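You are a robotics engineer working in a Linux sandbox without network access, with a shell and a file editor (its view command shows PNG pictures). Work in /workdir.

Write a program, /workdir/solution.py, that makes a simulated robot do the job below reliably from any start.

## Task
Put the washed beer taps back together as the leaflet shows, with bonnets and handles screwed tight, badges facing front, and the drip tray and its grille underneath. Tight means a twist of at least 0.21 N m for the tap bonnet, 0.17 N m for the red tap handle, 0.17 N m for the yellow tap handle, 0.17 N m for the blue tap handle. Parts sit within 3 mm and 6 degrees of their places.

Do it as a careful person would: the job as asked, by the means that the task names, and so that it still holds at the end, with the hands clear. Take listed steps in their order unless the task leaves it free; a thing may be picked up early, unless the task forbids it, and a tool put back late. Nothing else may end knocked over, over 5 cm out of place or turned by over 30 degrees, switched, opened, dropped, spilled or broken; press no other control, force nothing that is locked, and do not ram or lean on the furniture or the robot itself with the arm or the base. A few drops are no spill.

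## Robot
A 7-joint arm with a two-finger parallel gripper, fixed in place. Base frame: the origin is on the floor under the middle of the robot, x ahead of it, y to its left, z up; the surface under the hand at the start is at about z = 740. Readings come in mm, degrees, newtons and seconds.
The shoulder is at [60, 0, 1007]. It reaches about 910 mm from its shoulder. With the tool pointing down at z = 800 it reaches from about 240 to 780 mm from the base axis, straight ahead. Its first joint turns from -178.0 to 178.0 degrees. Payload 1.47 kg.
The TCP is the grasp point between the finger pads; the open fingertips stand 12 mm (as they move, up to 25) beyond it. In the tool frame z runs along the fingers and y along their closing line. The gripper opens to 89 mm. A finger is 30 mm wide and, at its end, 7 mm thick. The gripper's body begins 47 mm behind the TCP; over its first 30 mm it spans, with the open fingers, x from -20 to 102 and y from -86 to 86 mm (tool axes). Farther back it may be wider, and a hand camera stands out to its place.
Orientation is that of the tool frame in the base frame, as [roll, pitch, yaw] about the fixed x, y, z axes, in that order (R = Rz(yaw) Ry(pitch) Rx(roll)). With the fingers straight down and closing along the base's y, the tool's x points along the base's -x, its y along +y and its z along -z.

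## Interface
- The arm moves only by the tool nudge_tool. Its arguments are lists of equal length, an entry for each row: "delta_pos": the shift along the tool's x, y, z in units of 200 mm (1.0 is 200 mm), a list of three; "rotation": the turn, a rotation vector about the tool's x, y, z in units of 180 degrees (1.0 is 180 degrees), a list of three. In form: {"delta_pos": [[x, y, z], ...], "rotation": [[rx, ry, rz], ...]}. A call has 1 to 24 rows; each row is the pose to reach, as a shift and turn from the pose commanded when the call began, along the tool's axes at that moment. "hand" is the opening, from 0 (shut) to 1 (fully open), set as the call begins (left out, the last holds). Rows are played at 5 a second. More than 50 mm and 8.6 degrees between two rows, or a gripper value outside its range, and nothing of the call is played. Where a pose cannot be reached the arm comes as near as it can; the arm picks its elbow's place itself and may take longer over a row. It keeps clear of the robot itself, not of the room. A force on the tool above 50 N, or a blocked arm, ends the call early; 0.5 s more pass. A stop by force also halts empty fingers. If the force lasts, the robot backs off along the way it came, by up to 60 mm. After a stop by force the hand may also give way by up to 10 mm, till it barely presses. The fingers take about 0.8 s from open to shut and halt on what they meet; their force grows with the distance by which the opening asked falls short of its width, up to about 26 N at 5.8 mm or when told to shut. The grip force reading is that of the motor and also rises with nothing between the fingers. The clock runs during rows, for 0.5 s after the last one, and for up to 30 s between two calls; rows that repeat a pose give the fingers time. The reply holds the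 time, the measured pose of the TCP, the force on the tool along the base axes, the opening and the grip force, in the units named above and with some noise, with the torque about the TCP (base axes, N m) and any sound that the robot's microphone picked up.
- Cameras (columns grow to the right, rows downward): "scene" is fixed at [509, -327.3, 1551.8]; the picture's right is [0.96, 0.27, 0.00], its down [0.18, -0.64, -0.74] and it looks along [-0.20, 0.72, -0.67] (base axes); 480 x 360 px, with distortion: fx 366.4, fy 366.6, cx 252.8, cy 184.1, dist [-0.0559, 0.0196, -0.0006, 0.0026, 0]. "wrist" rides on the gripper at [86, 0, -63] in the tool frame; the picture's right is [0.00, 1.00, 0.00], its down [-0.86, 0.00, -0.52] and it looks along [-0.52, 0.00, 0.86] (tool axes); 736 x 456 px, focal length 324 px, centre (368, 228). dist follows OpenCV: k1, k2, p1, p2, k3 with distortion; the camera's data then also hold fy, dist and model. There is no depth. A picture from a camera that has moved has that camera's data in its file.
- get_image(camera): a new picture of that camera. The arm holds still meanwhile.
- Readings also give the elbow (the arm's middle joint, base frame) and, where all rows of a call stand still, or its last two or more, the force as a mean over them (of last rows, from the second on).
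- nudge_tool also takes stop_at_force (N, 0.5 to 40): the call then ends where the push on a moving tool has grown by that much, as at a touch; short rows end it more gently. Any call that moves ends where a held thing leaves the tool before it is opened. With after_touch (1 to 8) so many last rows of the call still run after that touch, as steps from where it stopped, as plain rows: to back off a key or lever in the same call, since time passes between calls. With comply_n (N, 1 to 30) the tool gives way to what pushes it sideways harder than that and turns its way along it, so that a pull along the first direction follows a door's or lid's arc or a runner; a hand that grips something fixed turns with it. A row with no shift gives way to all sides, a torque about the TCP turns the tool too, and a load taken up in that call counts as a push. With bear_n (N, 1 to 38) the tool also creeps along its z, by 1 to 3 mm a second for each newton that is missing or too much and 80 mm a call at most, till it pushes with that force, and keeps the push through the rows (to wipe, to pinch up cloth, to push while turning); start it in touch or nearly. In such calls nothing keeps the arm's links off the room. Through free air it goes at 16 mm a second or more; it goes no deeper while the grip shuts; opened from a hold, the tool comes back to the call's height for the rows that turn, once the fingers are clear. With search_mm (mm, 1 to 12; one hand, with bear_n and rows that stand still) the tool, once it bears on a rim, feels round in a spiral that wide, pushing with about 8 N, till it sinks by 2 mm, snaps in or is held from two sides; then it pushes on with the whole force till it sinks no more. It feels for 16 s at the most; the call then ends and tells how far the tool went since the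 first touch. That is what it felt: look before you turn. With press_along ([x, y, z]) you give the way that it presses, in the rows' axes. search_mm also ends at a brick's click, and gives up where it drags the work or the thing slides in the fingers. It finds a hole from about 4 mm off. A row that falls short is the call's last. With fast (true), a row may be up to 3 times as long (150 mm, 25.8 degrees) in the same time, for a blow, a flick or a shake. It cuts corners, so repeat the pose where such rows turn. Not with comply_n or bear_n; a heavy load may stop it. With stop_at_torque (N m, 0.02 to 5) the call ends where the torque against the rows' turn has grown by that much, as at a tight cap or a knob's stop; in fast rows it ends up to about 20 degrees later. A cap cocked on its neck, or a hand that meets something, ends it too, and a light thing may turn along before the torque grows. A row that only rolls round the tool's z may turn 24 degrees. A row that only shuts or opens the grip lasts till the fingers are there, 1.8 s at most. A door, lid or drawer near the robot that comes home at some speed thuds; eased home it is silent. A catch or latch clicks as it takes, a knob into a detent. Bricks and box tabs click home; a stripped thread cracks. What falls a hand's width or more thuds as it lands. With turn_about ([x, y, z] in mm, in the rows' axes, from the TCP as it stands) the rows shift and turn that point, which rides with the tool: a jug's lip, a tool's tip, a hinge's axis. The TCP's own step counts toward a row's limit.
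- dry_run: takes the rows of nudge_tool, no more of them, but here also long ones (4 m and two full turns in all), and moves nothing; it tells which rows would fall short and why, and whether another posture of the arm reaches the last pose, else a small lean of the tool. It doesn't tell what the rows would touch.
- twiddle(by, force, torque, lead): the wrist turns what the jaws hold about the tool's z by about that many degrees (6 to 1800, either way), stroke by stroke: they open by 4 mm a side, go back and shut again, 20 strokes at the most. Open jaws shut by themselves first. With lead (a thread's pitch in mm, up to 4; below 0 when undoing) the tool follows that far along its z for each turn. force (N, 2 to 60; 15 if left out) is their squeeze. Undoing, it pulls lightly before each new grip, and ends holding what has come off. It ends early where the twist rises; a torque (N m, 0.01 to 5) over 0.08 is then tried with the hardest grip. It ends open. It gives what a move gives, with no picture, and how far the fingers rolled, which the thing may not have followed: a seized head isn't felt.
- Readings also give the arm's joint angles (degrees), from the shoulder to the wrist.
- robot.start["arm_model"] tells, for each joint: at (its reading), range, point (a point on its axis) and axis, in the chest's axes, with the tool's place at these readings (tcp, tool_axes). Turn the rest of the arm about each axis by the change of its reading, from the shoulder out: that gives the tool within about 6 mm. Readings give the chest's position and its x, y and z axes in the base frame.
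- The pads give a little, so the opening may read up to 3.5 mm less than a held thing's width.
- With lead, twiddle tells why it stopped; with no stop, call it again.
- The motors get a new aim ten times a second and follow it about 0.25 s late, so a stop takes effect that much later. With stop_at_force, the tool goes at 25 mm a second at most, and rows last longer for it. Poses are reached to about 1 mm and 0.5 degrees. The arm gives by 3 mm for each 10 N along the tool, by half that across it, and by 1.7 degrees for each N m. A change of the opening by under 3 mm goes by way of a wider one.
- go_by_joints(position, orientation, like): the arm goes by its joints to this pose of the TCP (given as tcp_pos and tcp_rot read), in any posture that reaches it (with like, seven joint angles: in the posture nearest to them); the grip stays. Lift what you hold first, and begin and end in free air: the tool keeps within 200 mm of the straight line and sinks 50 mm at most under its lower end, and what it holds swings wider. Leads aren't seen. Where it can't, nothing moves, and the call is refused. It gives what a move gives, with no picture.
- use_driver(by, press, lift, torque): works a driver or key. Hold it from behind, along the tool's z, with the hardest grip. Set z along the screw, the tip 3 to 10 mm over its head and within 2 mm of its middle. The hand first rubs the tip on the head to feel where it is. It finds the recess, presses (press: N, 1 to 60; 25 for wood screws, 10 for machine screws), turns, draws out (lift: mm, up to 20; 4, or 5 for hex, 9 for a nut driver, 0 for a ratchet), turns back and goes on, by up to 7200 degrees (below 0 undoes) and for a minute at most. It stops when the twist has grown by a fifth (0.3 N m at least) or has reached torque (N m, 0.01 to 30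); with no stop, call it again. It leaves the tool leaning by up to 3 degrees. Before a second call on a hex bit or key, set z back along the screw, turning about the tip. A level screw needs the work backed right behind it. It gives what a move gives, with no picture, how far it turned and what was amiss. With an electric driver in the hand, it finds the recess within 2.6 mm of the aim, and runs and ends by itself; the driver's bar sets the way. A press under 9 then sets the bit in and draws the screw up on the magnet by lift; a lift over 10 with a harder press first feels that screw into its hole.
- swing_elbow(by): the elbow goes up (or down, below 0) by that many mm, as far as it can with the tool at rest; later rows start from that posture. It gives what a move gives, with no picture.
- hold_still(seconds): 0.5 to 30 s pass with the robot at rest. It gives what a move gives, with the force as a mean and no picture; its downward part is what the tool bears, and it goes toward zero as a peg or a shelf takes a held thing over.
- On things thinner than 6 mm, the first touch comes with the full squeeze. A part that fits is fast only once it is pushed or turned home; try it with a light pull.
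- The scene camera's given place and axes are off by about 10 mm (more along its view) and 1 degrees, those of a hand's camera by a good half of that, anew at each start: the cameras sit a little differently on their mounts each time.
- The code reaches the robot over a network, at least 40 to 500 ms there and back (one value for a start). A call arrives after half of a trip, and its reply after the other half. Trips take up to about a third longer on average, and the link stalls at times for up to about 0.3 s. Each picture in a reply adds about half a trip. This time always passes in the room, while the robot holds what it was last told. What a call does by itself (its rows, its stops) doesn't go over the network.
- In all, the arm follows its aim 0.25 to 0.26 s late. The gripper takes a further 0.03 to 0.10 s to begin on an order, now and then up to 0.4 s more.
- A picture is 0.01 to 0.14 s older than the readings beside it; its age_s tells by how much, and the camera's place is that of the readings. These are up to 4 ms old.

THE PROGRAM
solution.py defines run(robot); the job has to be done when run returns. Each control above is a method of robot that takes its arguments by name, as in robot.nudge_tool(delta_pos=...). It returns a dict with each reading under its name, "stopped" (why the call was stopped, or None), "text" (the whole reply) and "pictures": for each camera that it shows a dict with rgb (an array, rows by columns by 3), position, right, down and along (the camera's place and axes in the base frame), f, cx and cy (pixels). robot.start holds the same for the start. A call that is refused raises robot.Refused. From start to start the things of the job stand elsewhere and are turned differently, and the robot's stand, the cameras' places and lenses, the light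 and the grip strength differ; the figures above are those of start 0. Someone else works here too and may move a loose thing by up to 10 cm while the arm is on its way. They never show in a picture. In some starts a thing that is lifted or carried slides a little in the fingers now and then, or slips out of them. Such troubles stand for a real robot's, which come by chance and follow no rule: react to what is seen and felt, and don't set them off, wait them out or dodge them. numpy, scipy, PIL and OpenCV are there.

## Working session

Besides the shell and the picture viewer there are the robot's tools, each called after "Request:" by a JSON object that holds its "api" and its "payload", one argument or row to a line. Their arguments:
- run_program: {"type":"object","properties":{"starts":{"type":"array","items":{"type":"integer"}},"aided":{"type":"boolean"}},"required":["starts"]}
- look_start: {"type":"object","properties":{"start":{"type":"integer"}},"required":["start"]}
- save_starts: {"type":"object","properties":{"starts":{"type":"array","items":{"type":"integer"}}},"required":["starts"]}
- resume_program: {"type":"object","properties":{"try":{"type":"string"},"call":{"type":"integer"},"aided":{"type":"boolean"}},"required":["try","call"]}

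Start 0 reads:
time_s: 0.0
tcp_pos: [291.3, 424.5, 1132.3]
tcp_rot: [-180.0, 0.0, 180.0]
force: [-0.9, 0.2, 0.0]
ft_torque: [0.0, 0.01, -0.04]
opening: 88.8
grasp_force: 0.0
joint angles: [61.3, 2.6, 0.1, 86.7, 0.0, 90.7, -118.5]
elbow: [93.3, 58.9, 1296.2]
chest position: [0.1, -0.2, 1006.9]
chest axes: [[1.0, 0.0, 0.0], [0.0, 1.0, 0.0], [0.0, 0.0, 1.0]]
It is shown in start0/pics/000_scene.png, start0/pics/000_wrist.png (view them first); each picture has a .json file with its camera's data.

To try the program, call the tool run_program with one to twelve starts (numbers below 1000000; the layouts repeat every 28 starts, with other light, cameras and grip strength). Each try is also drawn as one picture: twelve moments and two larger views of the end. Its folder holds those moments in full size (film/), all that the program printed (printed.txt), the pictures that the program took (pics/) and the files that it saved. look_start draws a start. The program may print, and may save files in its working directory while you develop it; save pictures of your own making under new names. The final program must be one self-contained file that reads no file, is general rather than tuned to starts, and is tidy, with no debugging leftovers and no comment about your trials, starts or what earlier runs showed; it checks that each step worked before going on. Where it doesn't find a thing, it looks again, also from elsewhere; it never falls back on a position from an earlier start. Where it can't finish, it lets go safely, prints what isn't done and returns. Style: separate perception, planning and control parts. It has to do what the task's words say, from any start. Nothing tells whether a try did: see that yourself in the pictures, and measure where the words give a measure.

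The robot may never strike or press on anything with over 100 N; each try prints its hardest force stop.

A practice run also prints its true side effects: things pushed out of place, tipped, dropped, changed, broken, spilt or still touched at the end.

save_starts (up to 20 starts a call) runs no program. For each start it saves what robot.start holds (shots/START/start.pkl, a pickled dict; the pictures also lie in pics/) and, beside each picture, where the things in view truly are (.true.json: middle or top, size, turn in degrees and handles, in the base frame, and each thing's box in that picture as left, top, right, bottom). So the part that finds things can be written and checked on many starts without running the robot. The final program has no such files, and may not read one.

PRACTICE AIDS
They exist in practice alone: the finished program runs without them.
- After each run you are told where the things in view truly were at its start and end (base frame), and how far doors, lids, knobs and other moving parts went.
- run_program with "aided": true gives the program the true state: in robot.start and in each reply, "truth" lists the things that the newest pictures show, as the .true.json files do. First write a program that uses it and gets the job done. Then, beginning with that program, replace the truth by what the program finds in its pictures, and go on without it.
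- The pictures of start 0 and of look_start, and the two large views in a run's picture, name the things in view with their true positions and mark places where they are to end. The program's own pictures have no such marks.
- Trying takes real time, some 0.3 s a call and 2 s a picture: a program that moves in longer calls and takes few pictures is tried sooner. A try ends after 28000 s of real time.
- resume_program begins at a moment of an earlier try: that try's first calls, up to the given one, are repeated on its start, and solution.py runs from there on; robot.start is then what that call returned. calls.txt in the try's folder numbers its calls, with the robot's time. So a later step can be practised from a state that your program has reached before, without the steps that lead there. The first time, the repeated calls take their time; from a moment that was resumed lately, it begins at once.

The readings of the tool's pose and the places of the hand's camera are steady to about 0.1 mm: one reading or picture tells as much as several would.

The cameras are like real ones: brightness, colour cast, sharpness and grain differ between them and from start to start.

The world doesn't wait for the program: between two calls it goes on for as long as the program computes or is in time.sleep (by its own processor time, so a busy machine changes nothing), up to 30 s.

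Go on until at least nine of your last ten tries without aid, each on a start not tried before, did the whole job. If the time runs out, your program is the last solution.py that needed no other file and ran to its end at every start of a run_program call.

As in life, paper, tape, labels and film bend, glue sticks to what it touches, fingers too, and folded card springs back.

```bash
cd /workdir; ls -laR . | head -50; cat start0/pics/*.json; nproc; free -g; python3 -V; python3 -c "import cv2, scipy, numpy; print(cv2.__version__, scipy.__version__, numpy.__version__)"
```

```text
.:
total 16
drwxr-xr-x  4 agent agent 4096 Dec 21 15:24 .
drwxr-xr-x 22 root  root  4096 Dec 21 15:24 ..
drwxr-xr-x  2 agent agent 4096 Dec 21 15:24 pics
drwxr-xr-x  3 agent agent 4096 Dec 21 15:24 start0

./pics:
total 8
drwxr-xr-x 2 agent agent 4096 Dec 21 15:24 .
drwxr-xr-x 4 agent agent 4096 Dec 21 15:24 ..

./start0:
total 12
drwxr-xr-x 3 agent agent 4096 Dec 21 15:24 .
drwxr-xr-x 4 agent agent 4096 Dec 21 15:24 ..
drwxr-xr-x 2 agent agent 4096 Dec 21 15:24 pics

./start0/pics:
total 776
drwxr-xr-x 2 agent agent   4096 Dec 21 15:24 .
drwxr-xr-x 3 agent agent   4096 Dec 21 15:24 ..
-rw-r--r-- 1 agent agent    275 Jan  1  1970 000_scene.json
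-rw-r--r-- 1 agent agent 272989 Jan  1  1970 000_scene.png
-rw-r--r-- 1 agent agent    192 Jan  1  1970 000_wrist.json
-rw-r--r-- 1 agent agent 503259 Jan  1  1970 000_wrist.png
{"position": [509.0, -327.3, 1551.8], "right": [0.9615, 0.2748, 0.0], "down": [0.1835, -0.6422, -0.7443], "along": [-0.2045, 0.7156, -0.6679], "f": 366.4, "cx": 252.8, "cy": 184.1, "fy": 366.6, "dist": [-0.0559, 0.0196, -0.0006, 0.0026, 0], "model": "radial", "age_s": 0.097}{"position": [203.7, 424.5, 1196.4], "right": [0.0006, 1.0, -0.0005], "down": [0.856, -0.0002, 0.5168], "along": [0.5168, -0.0006, -0.856], "f": 324.0, "cx": 368.0, "cy": 228.0, "age_s": 0.09}2
               total        used        free      shared  buff/cache   available
Mem:               3           0           3           0           0           3
Swap:              0           0           0
Python 3.13.15
4.12.0 1.16.1 2.3.5
```

View /workdir/start0/pics/000_scene.png

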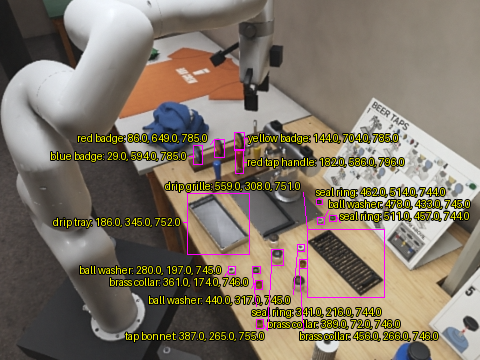

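View /workdir/start0/pics/000_wrist.png

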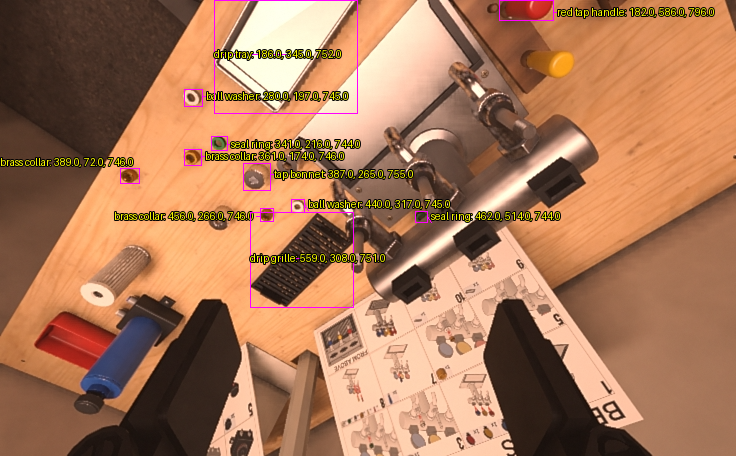

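Request:
{"api": "save_starts", "payload": {
  "starts": [0,1,2,3,4,5,6,7,8,9,10,11,12,13,14,15,16,17,18,19]
}}

```text
shots/0: start.pkl, pics/000_scene.true.json, pics/000_wrist.true.json
shots/1: start.pkl, pics/000_scene.true.json, pics/000_wrist.true.json
shots/2: start.pkl, pics/000_scene.true.json, pics/000_wrist.true.json
shots/3: start.pkl, pics/000_scene.true.json, pics/000_wrist.true.json
shots/4: start.pkl, pics/000_scene.true.json, pics/000_wrist.true.json
shots/5: start.pkl, pics/000_scene.true.json, pics/000_wrist.true.json
shots/6: start.pkl, pics/000_scene.true.json, pics/000_wrist.true.json
shots/7: start.pkl, pics/000_scene.true.json, pics/000_wrist.true.json
shots/8: start.pkl, pics/000_scene.true.json, pics/000_wrist.true.json
shots/9: start.pkl, pics/000_scene.true.json, pics/000_wrist.true.json
shots/10: start.pkl, pics/000_scene.true.json, pics/000_wrist.true.json
shots/11: start.pkl, pics/000_scene.true.json, pics/000_wrist.true.json
shots/12: start.pkl, pics/000_scene.true.json, pics/000_wrist.true.json
shots/13: start.pkl, pics/000_scene.true.json, pics/000_wrist.true.json
shots/14: start.pkl, pics/000_scene.true.json, pics/000_wrist.true.json
shots/15: start.pkl, pics/000_scene.true.json, pics/000_wrist.true.json
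shots/16: start.pkl, pics/000_scene.true.json, pics/000_wrist.true.json
shots/17: start.pkl, pics/000_scene.true.json, pics/000_wrist.true.json
shots/18: start.pkl, pics/000_scene.true.json, pics/000_wrist.true.json
shots/19: start.pkl, pics/000_scene.true.json, pics/000_wrist.true.json
```

Request:
{"api": "look_start", "payload": {
  "start": 1
}}

```text
time_s: 0.0
tcp_pos: [345.1, 308.3, 1121.3]
tcp_rot: [180.0, 0.0, 180.0]
force: [-0.6, -0.2, 0.3]
ft_torque: [0.0, 0.02, 0.0]
opening: 88.9
grasp_force: 0.2
joint angles: [45.6, -10.4, 1.4, 102.8, 0.3, 87.6, -133.0]
elbow: [59.2, 0.8, 1304.5]
chest position: [0.0, -0.2, 1006.9]
chest axes: [[1.0, 0.0, 0.0], [0.0, 1.0, 0.0], [0.0, 0.0, 1.0]]
pictures: runs/002_start1/pics/000_scene.png, runs/002_start1/pics/000_wrist.png
```

```bash
cd /workdir; ls shots/0 shots/0/pics; cat shots/0/pics/*.true.json; python3 -c "
import pickle
s=pickle.load(open('shots/0/start.pkl','rb'))
for k,v in s.items():
    if k=='pictures':
        for c,p in v.items(): print(c,{a:(b if a!='rgb' else b.shape) for a,b in p.items()})
    else: print(k,v)
"
```

```text
shots/0:
pics
start.pkl

shots/0/pics:
000_scene.json
000_scene.png
000_scene.true.json
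000_wrist.json
000_wrist.png
000_wrist.true.json
{"time_s": 0.0, "things": [{"name": "ball washer", "centre": [440.0, 317.0, 745.0], "size": [19.0, 18.0, 10.0], "yaw": 11.0, "tilt": 0, "foot_top_z": [740.0, 750.0], "box": [297, 244, 304, 251]}, {"name": "seal ring", "centre": [511.0, 457.0, 744.0], "size": [19.0, 18.0, 8.0], "yaw": -159.0, "tilt": 0, "foot_top_z": [740.0, 748.0], "box": [329, 215, 336, 221]}, {"name": "brass collar", "centre": [361.0, 174.0, 746.0], "size": [19.0, 18.0, 12.0], "yaw": -163.0, "tilt": 0, "foot_top_z": [740.0, 752.0], "box": [255, 280, 262, 289]}, {"name": "red badge", "centre": [86.0, 649.0, 785.0], "size": [58.0, 12.0, 78.0], "yaw": -46.0, "tilt": 0, "foot_top_z": [746.0, 824.0], "box": [214, 139, 224, 157]}, {"name": "ball washer", "centre": [478.0, 433.0, 745.0], "size": [19.0, 18.0, 10.0], "yaw": 169.0, "tilt": 0, "foot_top_z": [740.0, 750.0], "box": [317, 217, 324, 224]}, {"name": "seal ring", "centre": [341.0, 216.0, 744.0], "size": [19.0, 18.0, 8.0], "yaw": -75.0, "tilt": 0, "foot_top_z": [740.0, 748.0], "box": [252, 266, 260, 273]}, {"name": "brass collar", "centre": [389.0, 72.0, 746.0], "size": [19.0, 18.0, 12.0], "yaw": -39.0, "tilt": 0, "foot_top_z": [740.0, 752.0], "box": [256, 319, 263, 328]}, {"name": "yellow badge", "centre": [144.0, 704.0, 785.0], "size": [58.0, 12.0, 78.0], "yaw": -46.0, "tilt": 0, "foot_top_z": [746.0, 824.0], "box": [234, 132, 244, 150]}, {"name": "ball washer", "centre": [280.0, 197.0, 745.0], "size": [19.0, 18.0, 10.0], "yaw": -133.0, "tilt": 0, "foot_top_z": [740.0, 750.0], "box": [228, 266, 235, 274]}, {"name": "seal ring", "centre": [462.0, 514.0, 744.0], "size": [19.0, 18.0, 8.0], "yaw": -165.0, "tilt": 0, "foot_top_z": [740.0, 748.0], "box": [316, 199, 322, 204]}, {"name": "brass collar", "centre":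 [456.0, 266.0, 746.0], "size": [19.0, 18.0, 12.0], "yaw": 18.0, "tilt": 0, "foot_top_z": [740.0, 752.0], "box": [299, 259, 307, 268]}, {"name": "blue badge", "centre": [29.0, 594.0, 785.0], "size": [58.0, 12.0, 78.0], "yaw": -46.0, "tilt": 0, "foot_top_z": [746.0, 824.0], "box": [193, 145, 202, 164]}, {"name": "drip tray", "centre": [186.0, 345.0, 752.0], "size": [216.0, 90.0, 24.0], "yaw": -41.0, "tilt": 0, "foot_top_z": [740.0, 764.0], "box": [187, 193, 249, 254]}, {"name": "drip grille", "centre": [559.0, 308.0, 751.0], "size": [207.0, 81.0, 22.0], "yaw": -41.0, "tilt": 0, "foot_top_z": [740.0, 762.0], "box": [307, 229, 384, 297]}, {"name": "tap bonnet", "centre": [387.0, 265.0, 755.0], "size": [30.0, 30.0, 30.0], "yaw": 136.0, "tilt": 0, "foot_top_z": [740.0, 769.0], "box": [271, 249, 283, 265]}, {"name": "red tap handle", "centre": [182.0, 586.0, 796.0], "size": [25.0, 25.0, 84.0], "yaw": -173.0, "tilt": 0, "foot_top_z": [754.0, 838.0], "box": [235, 149, 243, 173]}]}{"time_s": 0.0, "things": [{"name": "ball washer", "centre": [440.0, 317.0, 745.0], "size": [19.0, 18.0, 10.0], "yaw": 11.0, "tilt": 0, "foot_top_z": [740.0, 750.0], "box": [291, 199, 304, 212]}, {"name": "seal ring", "centre": [511.0, 457.0, 744.0], "size": [19.0, 18.0, 8.0], "yaw": -159.0, "tilt": 0, "foot_top_z": [740.0, 748.0]}, {"name": "brass collar", "centre": [361.0, 174.0, 746.0], "size": [19.0, 18.0, 12.0], "yaw": -163.0, "tilt": 0, "foot_top_z": [740.0, 752.0], "box": [184, 149, 201, 165]}, {"name": "red badge", "centre": [86.0, 649.0, 785.0], "size": [58.0, 12.0, 78.0], "yaw": -46.0, "tilt": 0, "foot_top_z": [746.0, 824.0]}, {"name": "ball washer", "centre": [478.0, 433.0, 745.0], "size": [19.0, 18.0, 10.0], "yaw": 169.0, "tilt": 0, "foot_top_z": [740.0, 750.0]}, {"name": "seal ring", "centre":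 [341.0, 216.0, 744.0], "size": [19.0, 18.0, 8.0], "yaw": -75.0, "tilt": 0, "foot_top_z": [740.0, 748.0], "box": [211, 136, 227, 150]}, {"name": "brass collar", "centre": [389.0, 72.0, 746.0], "size": [19.0, 18.0, 12.0], "yaw": -39.0, "tilt": 0, "foot_top_z": [740.0, 752.0], "box": [120, 168, 139, 183]}, {"name": "yellow badge", "centre": [144.0, 704.0, 785.0], "size": [58.0, 12.0, 78.0], "yaw": -46.0, "tilt": 0, "foot_top_z": [746.0, 824.0]}, {"name": "ball washer", "centre": [280.0, 197.0, 745.0], "size": [19.0, 18.0, 10.0], "yaw": -133.0, "tilt": 0, "foot_top_z": [740.0, 750.0], "box": [184, 89, 202, 106]}, {"name": "seal ring", "centre": [462.0, 514.0, 744.0], "size": [19.0, 18.0, 8.0], "yaw": -165.0, "tilt": 0, "foot_top_z": [740.0, 748.0], "box": [415, 211, 427, 222]}, {"name": "brass collar", "centre": [456.0, 266.0, 746.0], "size": [19.0, 18.0, 12.0], "yaw": 18.0, "tilt": 0, "foot_top_z": [740.0, 752.0], "box": [260, 208, 273, 221]}, {"name": "blue badge", "centre": [29.0, 594.0, 785.0], "size": [58.0, 12.0, 78.0], "yaw": -46.0, "tilt": 0, "foot_top_z": [746.0, 824.0]}, {"name": "drip tray", "centre": [186.0, 345.0, 752.0], "size": [216.0, 90.0, 24.0], "yaw": -41.0, "tilt": 0, "foot_top_z": [740.0, 764.0], "box": [214, 0, 357, 113]}, {"name": "drip grille", "centre": [559.0, 308.0, 751.0], "size": [207.0, 81.0, 22.0], "yaw": -41.0, "tilt": 0, "foot_top_z": [740.0, 762.0], "box": [250, 212, 353, 307]}, {"name": "tap bonnet", "centre": [387.0, 265.0, 755.0], "size": [30.0, 30.0, 30.0], "yaw": 136.0, "tilt": 0, "foot_top_z": [740.0, 769.0], "box": [243, 163, 270, 190]}, {"name": "red tap handle", "centre": [182.0, 586.0, 796.0], "size": [25.0, 25.0, 84.0], "yaw": -173.0, "tilt": 0, "foot_top_z": [754.0, 838.0], "box": [499, 0, 553, 20]}]}stopped None
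text time_s: 0.0
tcp_pos: [291.3, 424.5, 1132.3]
tcp_rot: [-180.0, 0.0, 180.0]
force: [-0.9, 0.2, 0.0]
ft_torque: [0.0, 0.01, -0.04]
opening: 88.8
grasp_force: 0.0
joint angles: [61.3, 2.6, 0.1, 86.7, 0.0, 90.7, -118.5]
elbow: [93.3, 58.9, 1296.2]
chest position: [0.1, -0.2, 1006.9]
chest axes: [[1.0, 0.0, 0.0], [0.0, 1.0, 0.0], [0.0, 0.0, 1.0]]
time_s 0.0
tcp_pos [291.3, 424.5, 1132.3]
tcp_rot [-180.0, 0.0, 180.0]
force [-0.9, 0.2, 0.0]
ft_torque [0.0, 0.01, -0.04]
opening 88.8
grasp_force 0.0
joint angles [61.3, 2.6, 0.1, 86.7, 0.0, 90.7, -118.5]
elbow [93.3, 58.9, 1296.2]
chest position [0.1, -0.2, 1006.9]
chest axes [[1.0, 0.0, 0.0], [0.0, 1.0, 0.0], [0.0, 0.0, 1.0]]
scene {'position': array([ 509. , -327.3, 1551.8]), 'right': array([0.9615, 0.2748, 0.    ]), 'down': array([ 0.1835, -0.6422, -0.7443]), 'along': array([-0.2045,  0.7156, -0.6679]), 'f': 366.4, 'cx': 252.8, 'cy': 184.1, 'fy': 366.6, 'dist': array([-0.0559,  0.0196, -0.0006,  0.0026,  0.    ]), 'model': 'radial', 'age_s': 0.097, 'rgb': (360, 480, 3)}
wrist {'position': array([ 203.7,  424.5, 1196.4]), 'right': array([ 6.e-04,  1.e+00, -5.e-04]), 'down': array([ 8.560e-01, -2.000e-04,  5.168e-01]), 'along': array([ 5.168e-01, -6.000e-04, -8.560e-01]), 'f': 324.0, 'cx': 368.0, 'cy': 228.0, 'age_s': 0.09, 'rgb': (456, 736, 3)}
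arm_model {'at': [61.27, 2.61, 0.14, 86.69, 0.01, 90.69, -118.55], 'range': [[-175.0, 175.0], [-116.0, 118.0], [-175.0, 175.0], [-3.0, 181.0], [-175.0, 175.0], [-95.0, 178.0], [-175.0, 175.0]], 'point': [[60.0, 0.0, 0.0], [60.0, 0.0, 0.0], [66.4, 11.7, 292.7], [91.5, 57.8, 290.3], [255.0, 357.6, 372.0], [255.0, 357.6, 372.0], [291.3, 424.4, 275.0]], 'axis': [[0.0, 0.0, 1.0], [-0.8769, 0.4807, 0.0], [0.0219, 0.04, 0.999], [-0.8781, 0.4786, 0.0001], [0.4785, 0.878, 0.0122], [-0.8781, 0.4786, 0.0003], [-0.0002, 0.0003, -1.0]], 'slides': [False, False, False, False, False, False, False], 'tcp': [291.3, 424.5, 125.2], 'tool_axes': [[-1.0, 0.0008, 0.0002], [0.0008, 1.0, 0.0003], [-0.0002, 0.0003, -1.0]]}
```

View /workdir/runs/002_start1/pics/000_scene.png

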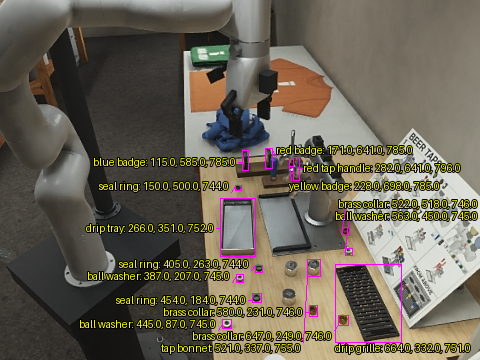

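View /workdir/runs/002_start1/pics/000_wrist.png

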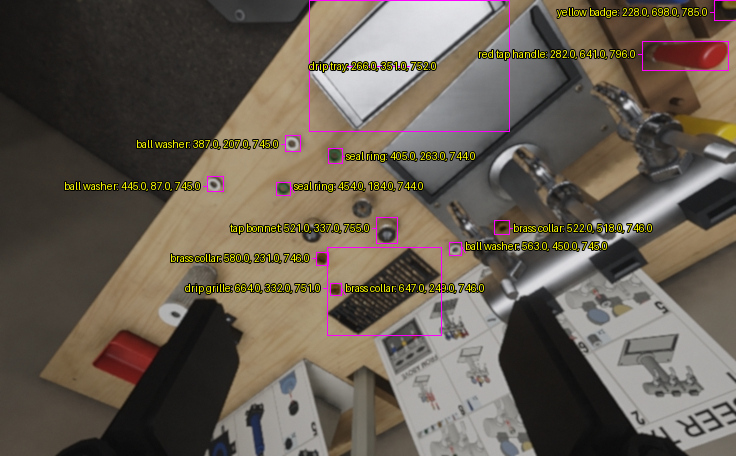

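```bash
cd /workdir; mkdir -p v; python3 -c "
import cv2,numpy as np
ims=[cv2.imread(f'shots/{i}/pics/000_wrist.png') for i in range(20)]
for k in range(5):
    g=np.vstack([np.hstack(ims[4*k:4*k+2]),np.hstack(ims[4*k+2:4*k+4])]); cv2.imwrite(f'v/w{k}.png',g)
ims=[cv2.imread(f'shots/{i}/pics/000_scene.png') for i in range(20)]
for k in range(3):
    r=ims[9*k:9*k+9]; r+= [r[0]*0]*(9-len(r))
    g=np.vstack([np.hstack(r[3*j:3*j+3]) for j in range(3)]); cv2.imwrite(f'v/s{k}.png',g)
"
python3 -c "
import json,pickle
for i in range(20):
    s=pickle.load(open(f'shots/{i}/start.pkl','rb'))
    t=json.load(open(f'shots/{i}/pics/000_scene.true.json'))['things']
    print(i,s['tcp_pos'],s['tcp_rot'],s['chest position'],s['pictures']['scene']['position'],s['pictures']['wrist']['f'])
    print('   ',[(x['name'],x['centre'],x['yaw']) for x in t if 'tray' in x['name'] or 'grille' in x['name'] or 'handle' in x['name'] or 'badge' in x['name'] or 'bonnet' in x['name']], len(t))
"
```

```text
0 [291.3, 424.5, 1132.3] [-180.0, 0.0, 180.0] [0.1, -0.2, 1006.9] [ 509.  -327.3 1551.8] 324.0
    [('red badge', [86.0, 649.0, 785.0], -46.0), ('yellow badge', [144.0, 704.0, 785.0], -46.0), ('blue badge', [29.0, 594.0, 785.0], -46.0), ('drip tray', [186.0, 345.0, 752.0], -41.0), ('drip grille', [559.0, 308.0, 751.0], -41.0), ('tap bonnet', [387.0, 265.0, 755.0], 136.0), ('red tap handle', [182.0, 586.0, 796.0], -173.0)] 16
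1 [345.1, 308.3, 1121.3] [180.0, 0.0, 180.0] [0.0, -0.2, 1006.9] [ 799.8 -296.3 1511. ] 324.0
    [('red badge', [171.0, 641.0, 785.0], -45.0), ('yellow badge', [228.0, 698.0, 785.0], -45.0), ('blue badge', [115.0, 585.0, 785.0], -45.0), ('drip tray', [266.0, 351.0, 752.0], -51.0), ('drip grille', [664.0, 332.0, 751.0], -45.0), ('tap bonnet', [521.0, 337.0, 755.0], 147.0), ('red tap handle', [282.0, 641.0, 796.0], 134.0)] 16
2 [348.2, 199.4, 1131.7] [-180.0, 0.0, -180.0] [0.1, -0.1, 1006.9] [ 808.5 -193.  1605.9] 324.0
    [('red badge', [100.0, 602.0, 785.0], -49.0), ('yellow badge', [160.0, 655.0, 785.0], -49.0), ('blue badge', [40.0, 550.0, 785.0], -49.0), ('drip tray', [245.0, 375.0, 752.0], -48.0), ('drip grille', [666.0, 341.0, 751.0], -53.0), ('tap bonnet', [471.0, 309.0, 755.0], 164.0), ('red tap handle', [244.0, 606.0, 796.0], 66.0), ('tap bonnet', [536.0, 348.0, 755.0], 137.0)] 16
3 [384.2, -77.3, 1163.1] [-180.0, 0.0, -180.0] [-0.1, 0.0, 1007.0] [ -58.9  647.6 1429.6] 324.0
    [('red badge', [556.0, 417.0, 785.0], -84.0), ('yellow badge', [636.0, 425.0, 785.0], -84.0), ('blue badge', [477.0, 408.0, 785.0], -84.0), ('drip tray', [485.0, 98.0, 752.0], -103.0), ('drip grille', [752.0, -153.0, 751.0], -90.0), ('tap bonnet', [669.0, -30.0, 755.0], 92.0), ('red tap handle', [564.0, 319.0, 796.0], 92.0)] 16
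4 [448.0, 89.8, 1173.7] [-180.0, 0.0, -180.0] [-0.0, -0.1, 1007.0] [ -30.8  655.8 1566.2] 324.0
    [('red badge', [484.0, 431.0, 785.0], -85.0), ('yellow badge', [564.0, 438.0, 785.0], -85.0), ('blue badge', [405.0, 425.0, 785.0], -85.0), ('drip tray', [383.0, 160.0, 752.0], -88.0), ('drip grille', [652.0, -103.0, 751.0], -90.0), ('tap bonnet', [546.0, -23.0, 755.0], 55.0), ('red tap handle', [410.0, 344.0, 796.0], 147.0)] 16
5 [384.6, -74.4, 1213.6] [-180.0, 0.0, -180.0] [0.1, 0.0, 1007.1] [-342.2  422.8 1678.1] 324.0
    [('red badge', [130.0, 681.0, 785.0], -53.0), ('yellow badge', [193.0, 729.0, 785.0], -53.0), ('blue badge', [66.0, 632.0, 785.0], -53.0), ('drip tray', [262.0, 353.0, 752.0], -43.0), ('drip grille', [609.0, 376.0, 751.0], -43.0), ('tap bonnet', [465.0, 386.0, 755.0], 144.0), ('red tap handle', [216.0, 608.0, 796.0], 140.0)] 16
6 [386.9, 254.0, 1226.1] [-180.0, 0.0, -179.9] [0.1, 0.2, 1007.0] [ 160.7 -618.2 1599.8] 324.0
    [('red badge', [615.0, 344.0, 785.0], -92.0), ('yellow badge', [695.0, 341.0, 785.0], -92.0), ('blue badge', [535.0, 347.0, 785.0], -92.0), ('drip tray', [486.0, 33.0, 752.0], -89.0), ('drip grille', [753.0, -233.0, 751.0], -105.0), ('tap bonnet', [568.0, -82.0, 755.0], 58.0), ('red tap handle', [546.0, 230.0, 796.0], 87.0)] 16
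7 [386.3, -63.2, 1116.6] [-180.0, 0.0, -180.0] [0.1, -0.1, 1007.0] [-328.2 -617.2 1456.9] 324.0
    [('red badge', [671.0, -101.0, 785.0], -137.0), ('yellow badge', [726.0, -160.0, 785.0], -137.0), ('blue badge', [616.0, -43.0, 785.0], -137.0), ('drip tray', [374.0, -298.0, 752.0], -130.0), ('drip grille', [440.0, -624.0, 751.0], -136.0), ('tap bonnet', [412.0, -516.0, 755.0], -38.0), ('red tap handle', [632.0, -246.0, 796.0], 13.0)] 16
8 [305.6, 95.8, 1189.0] [180.0, 0.0, -180.0] [-0.1, -0.1, 1006.9] [ 811.3 -225.7 1518.4] 324.0
    [('red badge', [136.0, 638.0, 785.0], -33.0), ('yellow badge', [180.0, 705.0, 785.0], -33.0), ('blue badge', [92.0, 571.0, 785.0], -33.0), ('drip tray', [269.0, 431.0, 752.0], -36.0), ('drip grille', [700.0, 365.0, 751.0], -49.0), ('tap bonnet', [513.0, 374.0, 755.0], 107.0), ('red tap handle', [335.0, 680.0, 796.0], 126.0)] 16
9 [322.8, -174.7, 1202.7] [180.0, 0.0, -180.0] [0.1, 0.1, 1007.0] [ 444.7 -796.1 1524.7] 324.0
    [('red badge', [575.0, 326.0, 785.0], -88.0), ('yellow badge', [655.0, 329.0, 785.0], -88.0), ('blue badge', [495.0, 323.0, 785.0], -88.0), ('drip tray', [459.0, -28.0, 752.0], -92.0), ('drip grille', [786.0, -231.0, 751.0], -94.0), ('tap bonnet', [666.0, -165.0, 755.0], 67.0), ('red tap handle', [527.0, 192.0, 796.0], 129.0)] 16
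10 [417.2, 290.1, 1138.6] [-180.0, 0.0, -180.0] [0.2, -0.1, 1007.0] [ 471.9 -322.9 1644.6] 324.0
    [('red badge', [118.0, 681.0, 785.0], -44.0), ('yellow badge', [173.0, 738.0, 785.0], -44.0), ('blue badge', [62.0, 623.0, 785.0], -44.0), ('drip tray', [179.0, 374.0, 752.0], -45.0), ('drip grille', [587.0, 314.0, 751.0], -54.0), ('tap bonnet', [419.0, 314.0, 755.0], -98.0), ('red tap handle', [96.0, 513.0, 796.0], 130.0)] 16
11 [57.4, -409.6, 1121.9] [180.0, 0.0, -180.0] [0.1, 0.0, 1006.9] [ -36.9 -614.4 1761.2] 324.0
    [('red badge', [703.0, -113.0, 785.0], -135.0), ('yellow badge', [760.0, -169.0, 785.0], -135.0), ('blue badge', [646.0, -56.0, 785.0], -135.0), ('drip tray', [411.0, -281.0, 752.0], -122.0), ('drip grille', [451.0, -633.0, 751.0], -132.0), ('tap bonnet', [435.0, -519.0, 755.0], 57.0), ('red tap handle', [605.0, -219.0, 796.0], 158.0)] 16
12 [448.6, 52.8, 1158.0] [180.0, 0.1, -180.0] [-0.2, 0.1, 1006.9] [ 572.  -438.8 1480.4] 324.0
    [('red badge', [78.0, 639.0, 785.0], -35.0), ('yellow badge', [123.0, 705.0, 785.0], -35.0), ('blue badge', [32.0, 574.0, 785.0], -35.0), ('drip tray', [208.0, 354.0, 752.0], -54.0), ('drip grille', [607.0, 346.0, 751.0], -61.0), ('tap bonnet', [411.0, 347.0, 755.0], 130.0), ('red tap handle', [145.0, 554.0, 796.0], 147.0)] 16
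13 [377.8, 103.2, 1225.0] [180.0, 0.0, 180.0] [-0.2, 0.0, 1007.0] [ 247.3 -563.1 1636.5] 324.0
    [('red badge', [557.0, 400.0, 785.0], -90.0), ('yellow badge', [637.0, 401.0, 785.0], -90.0), ('blue badge', [477.0, 400.0, 785.0], -90.0), ('drip tray', [419.0, 125.0, 752.0], -97.0), ('drip grille', [687.0, -141.0, 751.0], -89.0), ('tap bonnet', [522.0, -93.0, 755.0], 81.0), ('red tap handle', [456.0, 320.0, 796.0], 177.0)] 16
14 [300.8, -251.0, 1225.5] [-180.0, 0.0, 180.0] [-0.0, 0.1, 1006.8] [  93.9  713.2 1511.7] 324.0
    [('red badge', [618.0, 359.0, 785.0], -101.0), ('yellow badge', [697.0, 343.0, 785.0], -101.0), ('blue badge', [540.0, 374.0, 785.0], -101.0), ('drip tray', [436.0, 60.0, 752.0], -96.0), ('drip grille', [707.0, -183.0, 751.0], -93.0), ('tap bonnet', [571.0, -120.0, 755.0], -161.0), ('red tap handle', [544.0, 251.0, 796.0], 81.0)] 16
15 [146.5, 388.3, 1202.5] [179.9, 0.1, 179.9] [-0.1, 0.0, 1007.1] [ 436.7  -92.2 1711.5] 324.0
    [('red badge', [154.0, 728.0, 785.0], -52.0), ('yellow badge', [217.0, 777.0, 785.0], -52.0), ('blue badge', [90.0, 679.0, 785.0], -52.0), ('drip tray', [246.0, 436.0, 752.0], -36.0), ('drip grille', [633.0, 444.0, 751.0], -46.0), ('tap bonnet', [481.0, 343.0, 755.0], 123.0), ('red tap handle', [196.0, 626.0, 796.0], 136.0)] 16
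16 [366.1, 283.1, 1178.0] [180.0, 0.0, -180.0] [0.0, 0.1, 1007.1] [ 368.9 -298.9 1535.6] 324.0
    [('red badge', [71.0, 730.0, 785.0], -43.0), ('yellow badge', [125.0, 788.0, 785.0], -43.0), ('blue badge', [17.0, 671.0, 785.0], -43.0), ('drip tray', [227.0, 409.0, 752.0], -42.0), ('drip grille', [551.0, 427.0, 751.0], -44.0), ('tap bonnet', [411.0, 374.0, 755.0], 142.0), ('red tap handle', [128.0, 646.0, 796.0], 137.0)] 16
17 [255.5, 385.9, 1192.0] [180.0, 0.0, -180.0] [-0.1, -0.1, 1006.9] [ 420.2 -234.6 1624. ] 324.0
    [('red badge', [88.0, 752.0, 785.0], -40.0), ('yellow badge', [140.0, 813.0, 785.0], -40.0), ('blue badge', [36.0, 690.0, 785.0], -40.0), ('drip tray', [238.0, 409.0, 752.0], -47.0), ('drip grille', [585.0, 414.0, 751.0], -43.0), ('tap bonnet', [458.0, 413.0, 755.0], 133.0), ('red tap handle', [192.0, 676.0, 796.0], 125.0)] 16
18 [365.1, -292.4, 1216.5] [-180.0, 0.0, 180.0] [0.0, -0.0, 1006.8] [ 421.4 -631.5 1656.2] 324.0
    [('red badge', [572.0, 351.0, 785.0], -83.0), ('yellow badge', [652.0, 360.0, 785.0], -83.0), ('blue badge', [493.0, 341.0, 785.0], -83.0), ('drip tray', [462.0, 19.0, 752.0], -92.0), ('drip grille', [723.0, -223.0, 751.0], -92.0), ('tap bonnet', [630.0, -129.0, 755.0], -89.0), ('red tap handle', [511.0, 257.0, 796.0], 85.0)] 16
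19 [173.0, 464.5, 1148.3] [180.0, 0.0, -180.0] [-0.1, -0.0, 1007.0] [ 410.5 -412.  1505.2] 324.0
    [('red badge', [117.0, 676.0, 785.0], -29.0), ('yellow badge', [156.0, 746.0, 785.0], -29.0), ('blue badge', [78.0, 606.0, 785.0], -29.0), ('drip tray', [211.0, 377.0, 752.0], -47.0), ('drip grille', [555.0, 367.0, 751.0], -42.0), ('tap bonnet', [412.0, 322.0, 755.0], 131.0), ('red tap handle', [119.0, 495.0, 796.0], -24.0)] 16
```

View /workdir/v/w0.png

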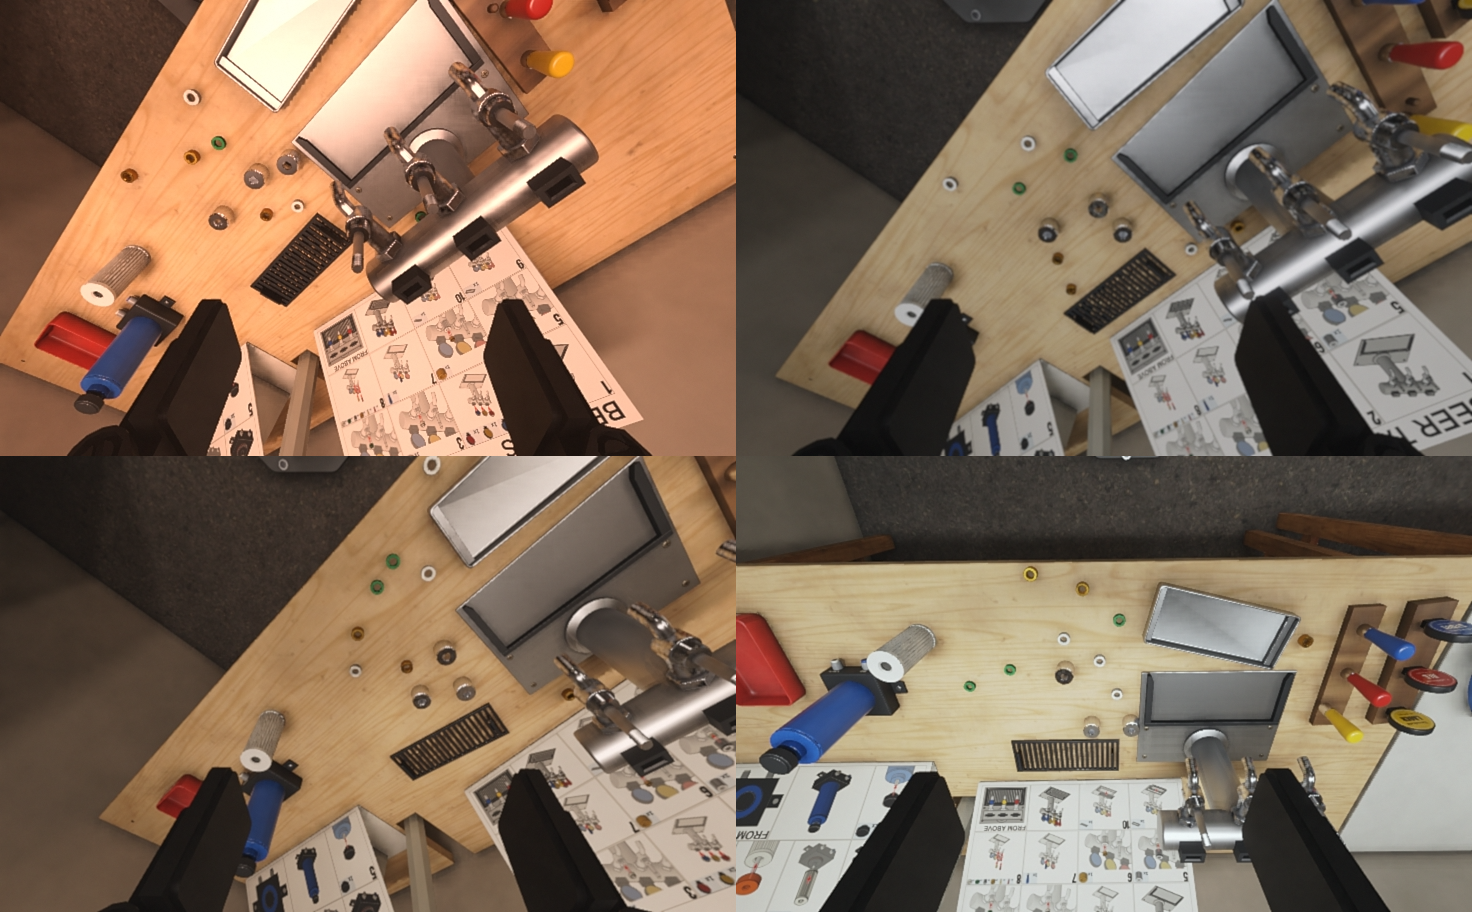

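View /workdir/v/s0.png

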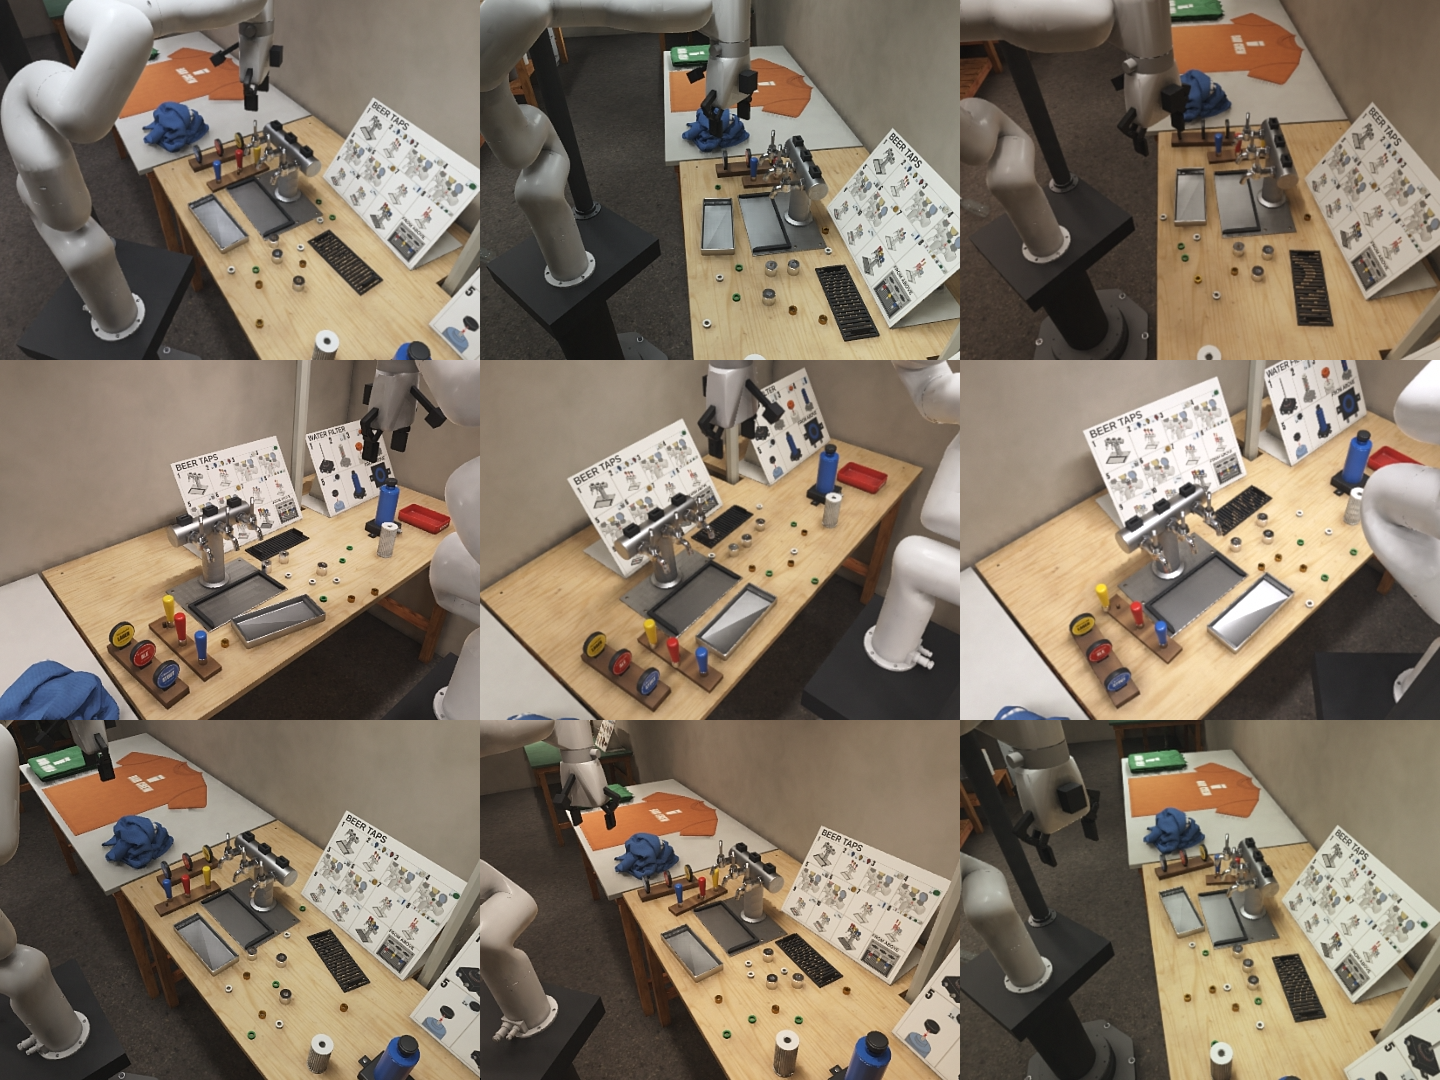

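```bash
cd /workdir; mkdir -p dev; cat > dev/base.py <<'EOF'
import numpy as np, cv2, json, pickle
from scipy.spatial.transform import Rotation as Rot
def R_of(r): return Rot.from_euler('xyz', r['tcp_rot'], degrees=True).as_matrix()
def down(yaw):  # tool down; yaw = direction in which the camera looks
    return Rot.from_euler('z', yaw, degrees=True).as_matrix() @ np.diag([-1.,1,-1])
CAM=np.array([86,0,-63.]); CAMR=np.array([[0,1,0],[-0.856,0,-0.517],[-0.517,0,0.856]]).T
def look_pose(eye, target, yaw=None):
    a=np.array(target,float)-eye; a/=np.linalg.norm(a)
    if yaw is None: yaw=np.degrees(np.arctan2(a[1],a[0]))
    r=np.array([-np.sin(np.radians(yaw)),np.cos(np.radians(yaw)),0]); r-=a*(a@r); r/=np.linalg.norm(r)
    d=np.cross(a,r)
    R=np.array([r,d,a]).T@CAMR.T
    R=Rot.from_matrix(R).as_matrix()
    return np.array(eye)-R@CAM,R
class Arm:
    def __init__(s,robot): s.robot=robot; s.r=robot.start
    @property
    def p(s): return np.array(s.r['tcp_pos'],float)
    @property
    def R(s): return R_of(s.r)
    def move(s,p,R=None,step=45,astep=8,**kw):
        p=np.array(p,float)
        if R is None: R=s.R
        for it in range(10):
            d=s.R.T@(p-s.p); w=Rot.from_matrix(s.R.T@R).as_rotvec(degrees=True)
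            n=int(max(1,np.ceil(np.linalg.norm(d)/step),np.ceil(np.linalg.norm(w)/astep)))
            m=min(n,24)
            f=np.arange(1,m+1)[:,None]/n
            s.r=s.robot.nudge_tool(delta_pos=(f*d/200).tolist(),rotation=(f*w/180).tolist(),**kw)
            if m==n or s.r['stopped']: break
        return s.r
    def pic(s,cam='wrist'):
        r=s.robot.get_image(camera=cam); return r
EOF
cat dev/base.py > solution.py; cat >> solution.py <<'EOF'
def run(robot):
    a=Arm(robot)
    print(robot.start.get('truth'))
    a.move([450,-150,1200],down(0)); print(a.r['text']); print(a.r.keys(), a.r['pictures'].keys())
    r=a.pic(); print(r['text'], r.keys())
    for eye,t in [([560,-100,1180],[900,-100,900]),([640,-100,1130],[900,-100,900]),([680,0,1150],[900,0,950]),([680,-200,1120],[900,-200,950]),([660,-200,1020],[900,-200,850])]:
        p,R=look_pose(np.array(eye,float),t)
        a.move(p,R); print(p,a.r['text']); a.pic()
EOF
```

```text
(no output)
```

Request:
{"api": "save_starts", "payload": {
  "starts": [20,21,22,23,24,25,26,27]
}}

```text
shots/20: start.pkl, pics/000_scene.true.json, pics/000_wrist.true.json
shots/21: start.pkl, pics/000_scene.true.json, pics/000_wrist.true.json
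shots/22: start.pkl, pics/000_scene.true.json, pics/000_wrist.true.json
shots/23: start.pkl, pics/000_scene.true.json, pics/000_wrist.true.json
shots/24: start.pkl, pics/000_scene.true.json, pics/000_wrist.true.json
shots/25: start.pkl, pics/000_scene.true.json, pics/000_wrist.true.json
shots/26: start.pkl, pics/000_scene.true.json, pics/000_wrist.true.json
shots/27: start.pkl, pics/000_scene.true.json, pics/000_wrist.true.json
```

Request:
{"api": "look_start", "payload": {
  "start": 4
}}

```text
time_s: 0.0
tcp_pos: [448.0, 89.8, 1173.7]
tcp_rot: [-180.0, 0.0, -180.0]
force: [0.3, -0.4, -0.2]
ft_torque: [0.0, 0.0, -0.02]
opening: 88.6
grasp_force: 0.0
joint angles: [92.6, -29.2, -55.1, 94.1, -24.2, 102.5, -144.3]
elbow: [107.3, -115.8, 1276.1]
chest position: [-0.0, -0.1, 1007.0]
chest axes: [[1.0, 0.0, 0.0], [0.0, 1.0, 0.0], [0.0, 0.0, 1.0]]
pictures: runs/004_start4/pics/000_scene.png, runs/004_start4/pics/000_wrist.png
```

```bash
cd /workdir; cat > dev/cam.py <<'EOF'
import numpy as np, cv2, json, pickle
def load(path):
    c=json.load(open(path[:-4]+'.json'))
    for k in ('position','right','down','along'): c[k]=np.array(c[k],float)
    c['rgb']=cv2.imread(path)[:,:,::-1].copy(); return c
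def ray(c,u,v):
    x=(u-c['cx'])/c['f']; y=(v-c['cy'])/c.get('fy',c['f'])
    if 'dist' in c:
        K=np.array([[c['f'],0,c['cx']],[0,c.get('fy',c['f']),c['cy']],[0,0,1]])
        x,y=cv2.undistortPoints(np.array([[[u,v]]],float),K,np.array(c['dist'],float))[0,0]
    return x*c['right']+y*c['down']+c['along']
def onz(c,u,v,z):
    d=ray(c,u,v); return c['position']+d*(z-c['position'][2])/d[2]
def proj(c,P):
    P=np.asarray(P,float)-c['position']; z=P@c['along']; x=P@c['right']/z; y=P@c['down']/z
    if 'dist' in c:
        k1,k2,p1,p2,k3=c['dist']; r=x*x+y*y; g=1+k1*r+k2*r*r+k3*r**3
        x,y=x*g+2*p1*x*y+p2*(r+2*x*x),y*g+p1*(r+2*y*y)+2*p2*x*y
    return np.stack([c['cx']+c['f']*x,c['cy']+c.get('fy',c['f'])*y],-1)
def tri(obs):
    A=np.zeros((3,3));b=np.zeros(3)
    for c,u,v in obs:
        d=ray(c,u,v); d/=np.linalg.norm(d); M=np.eye(3)-np.outer(d,d); A+=M; b+=M@c['position']
    P=np.linalg.solve(A,b)
    return P,[np.round(proj(c,P)-[u,v],1) for c,u,v in obs]
EOF
python3 -c "
import cv2
a=cv2.imread('shots/4/pics/000_scene.png'); b=cv2.imread('shots/4/pics/000_wrist.png')
cv2.imwrite('v/a.png',cv2.resize(a,None,fx=3,fy=3,interpolation=cv2.INTER_CUBIC)); cv2.imwrite('v/b.png',cv2.resize(b,None,fx=2,fy=2,interpolation=cv2.INTER_CUBIC))"
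```

```text
(no output)
```

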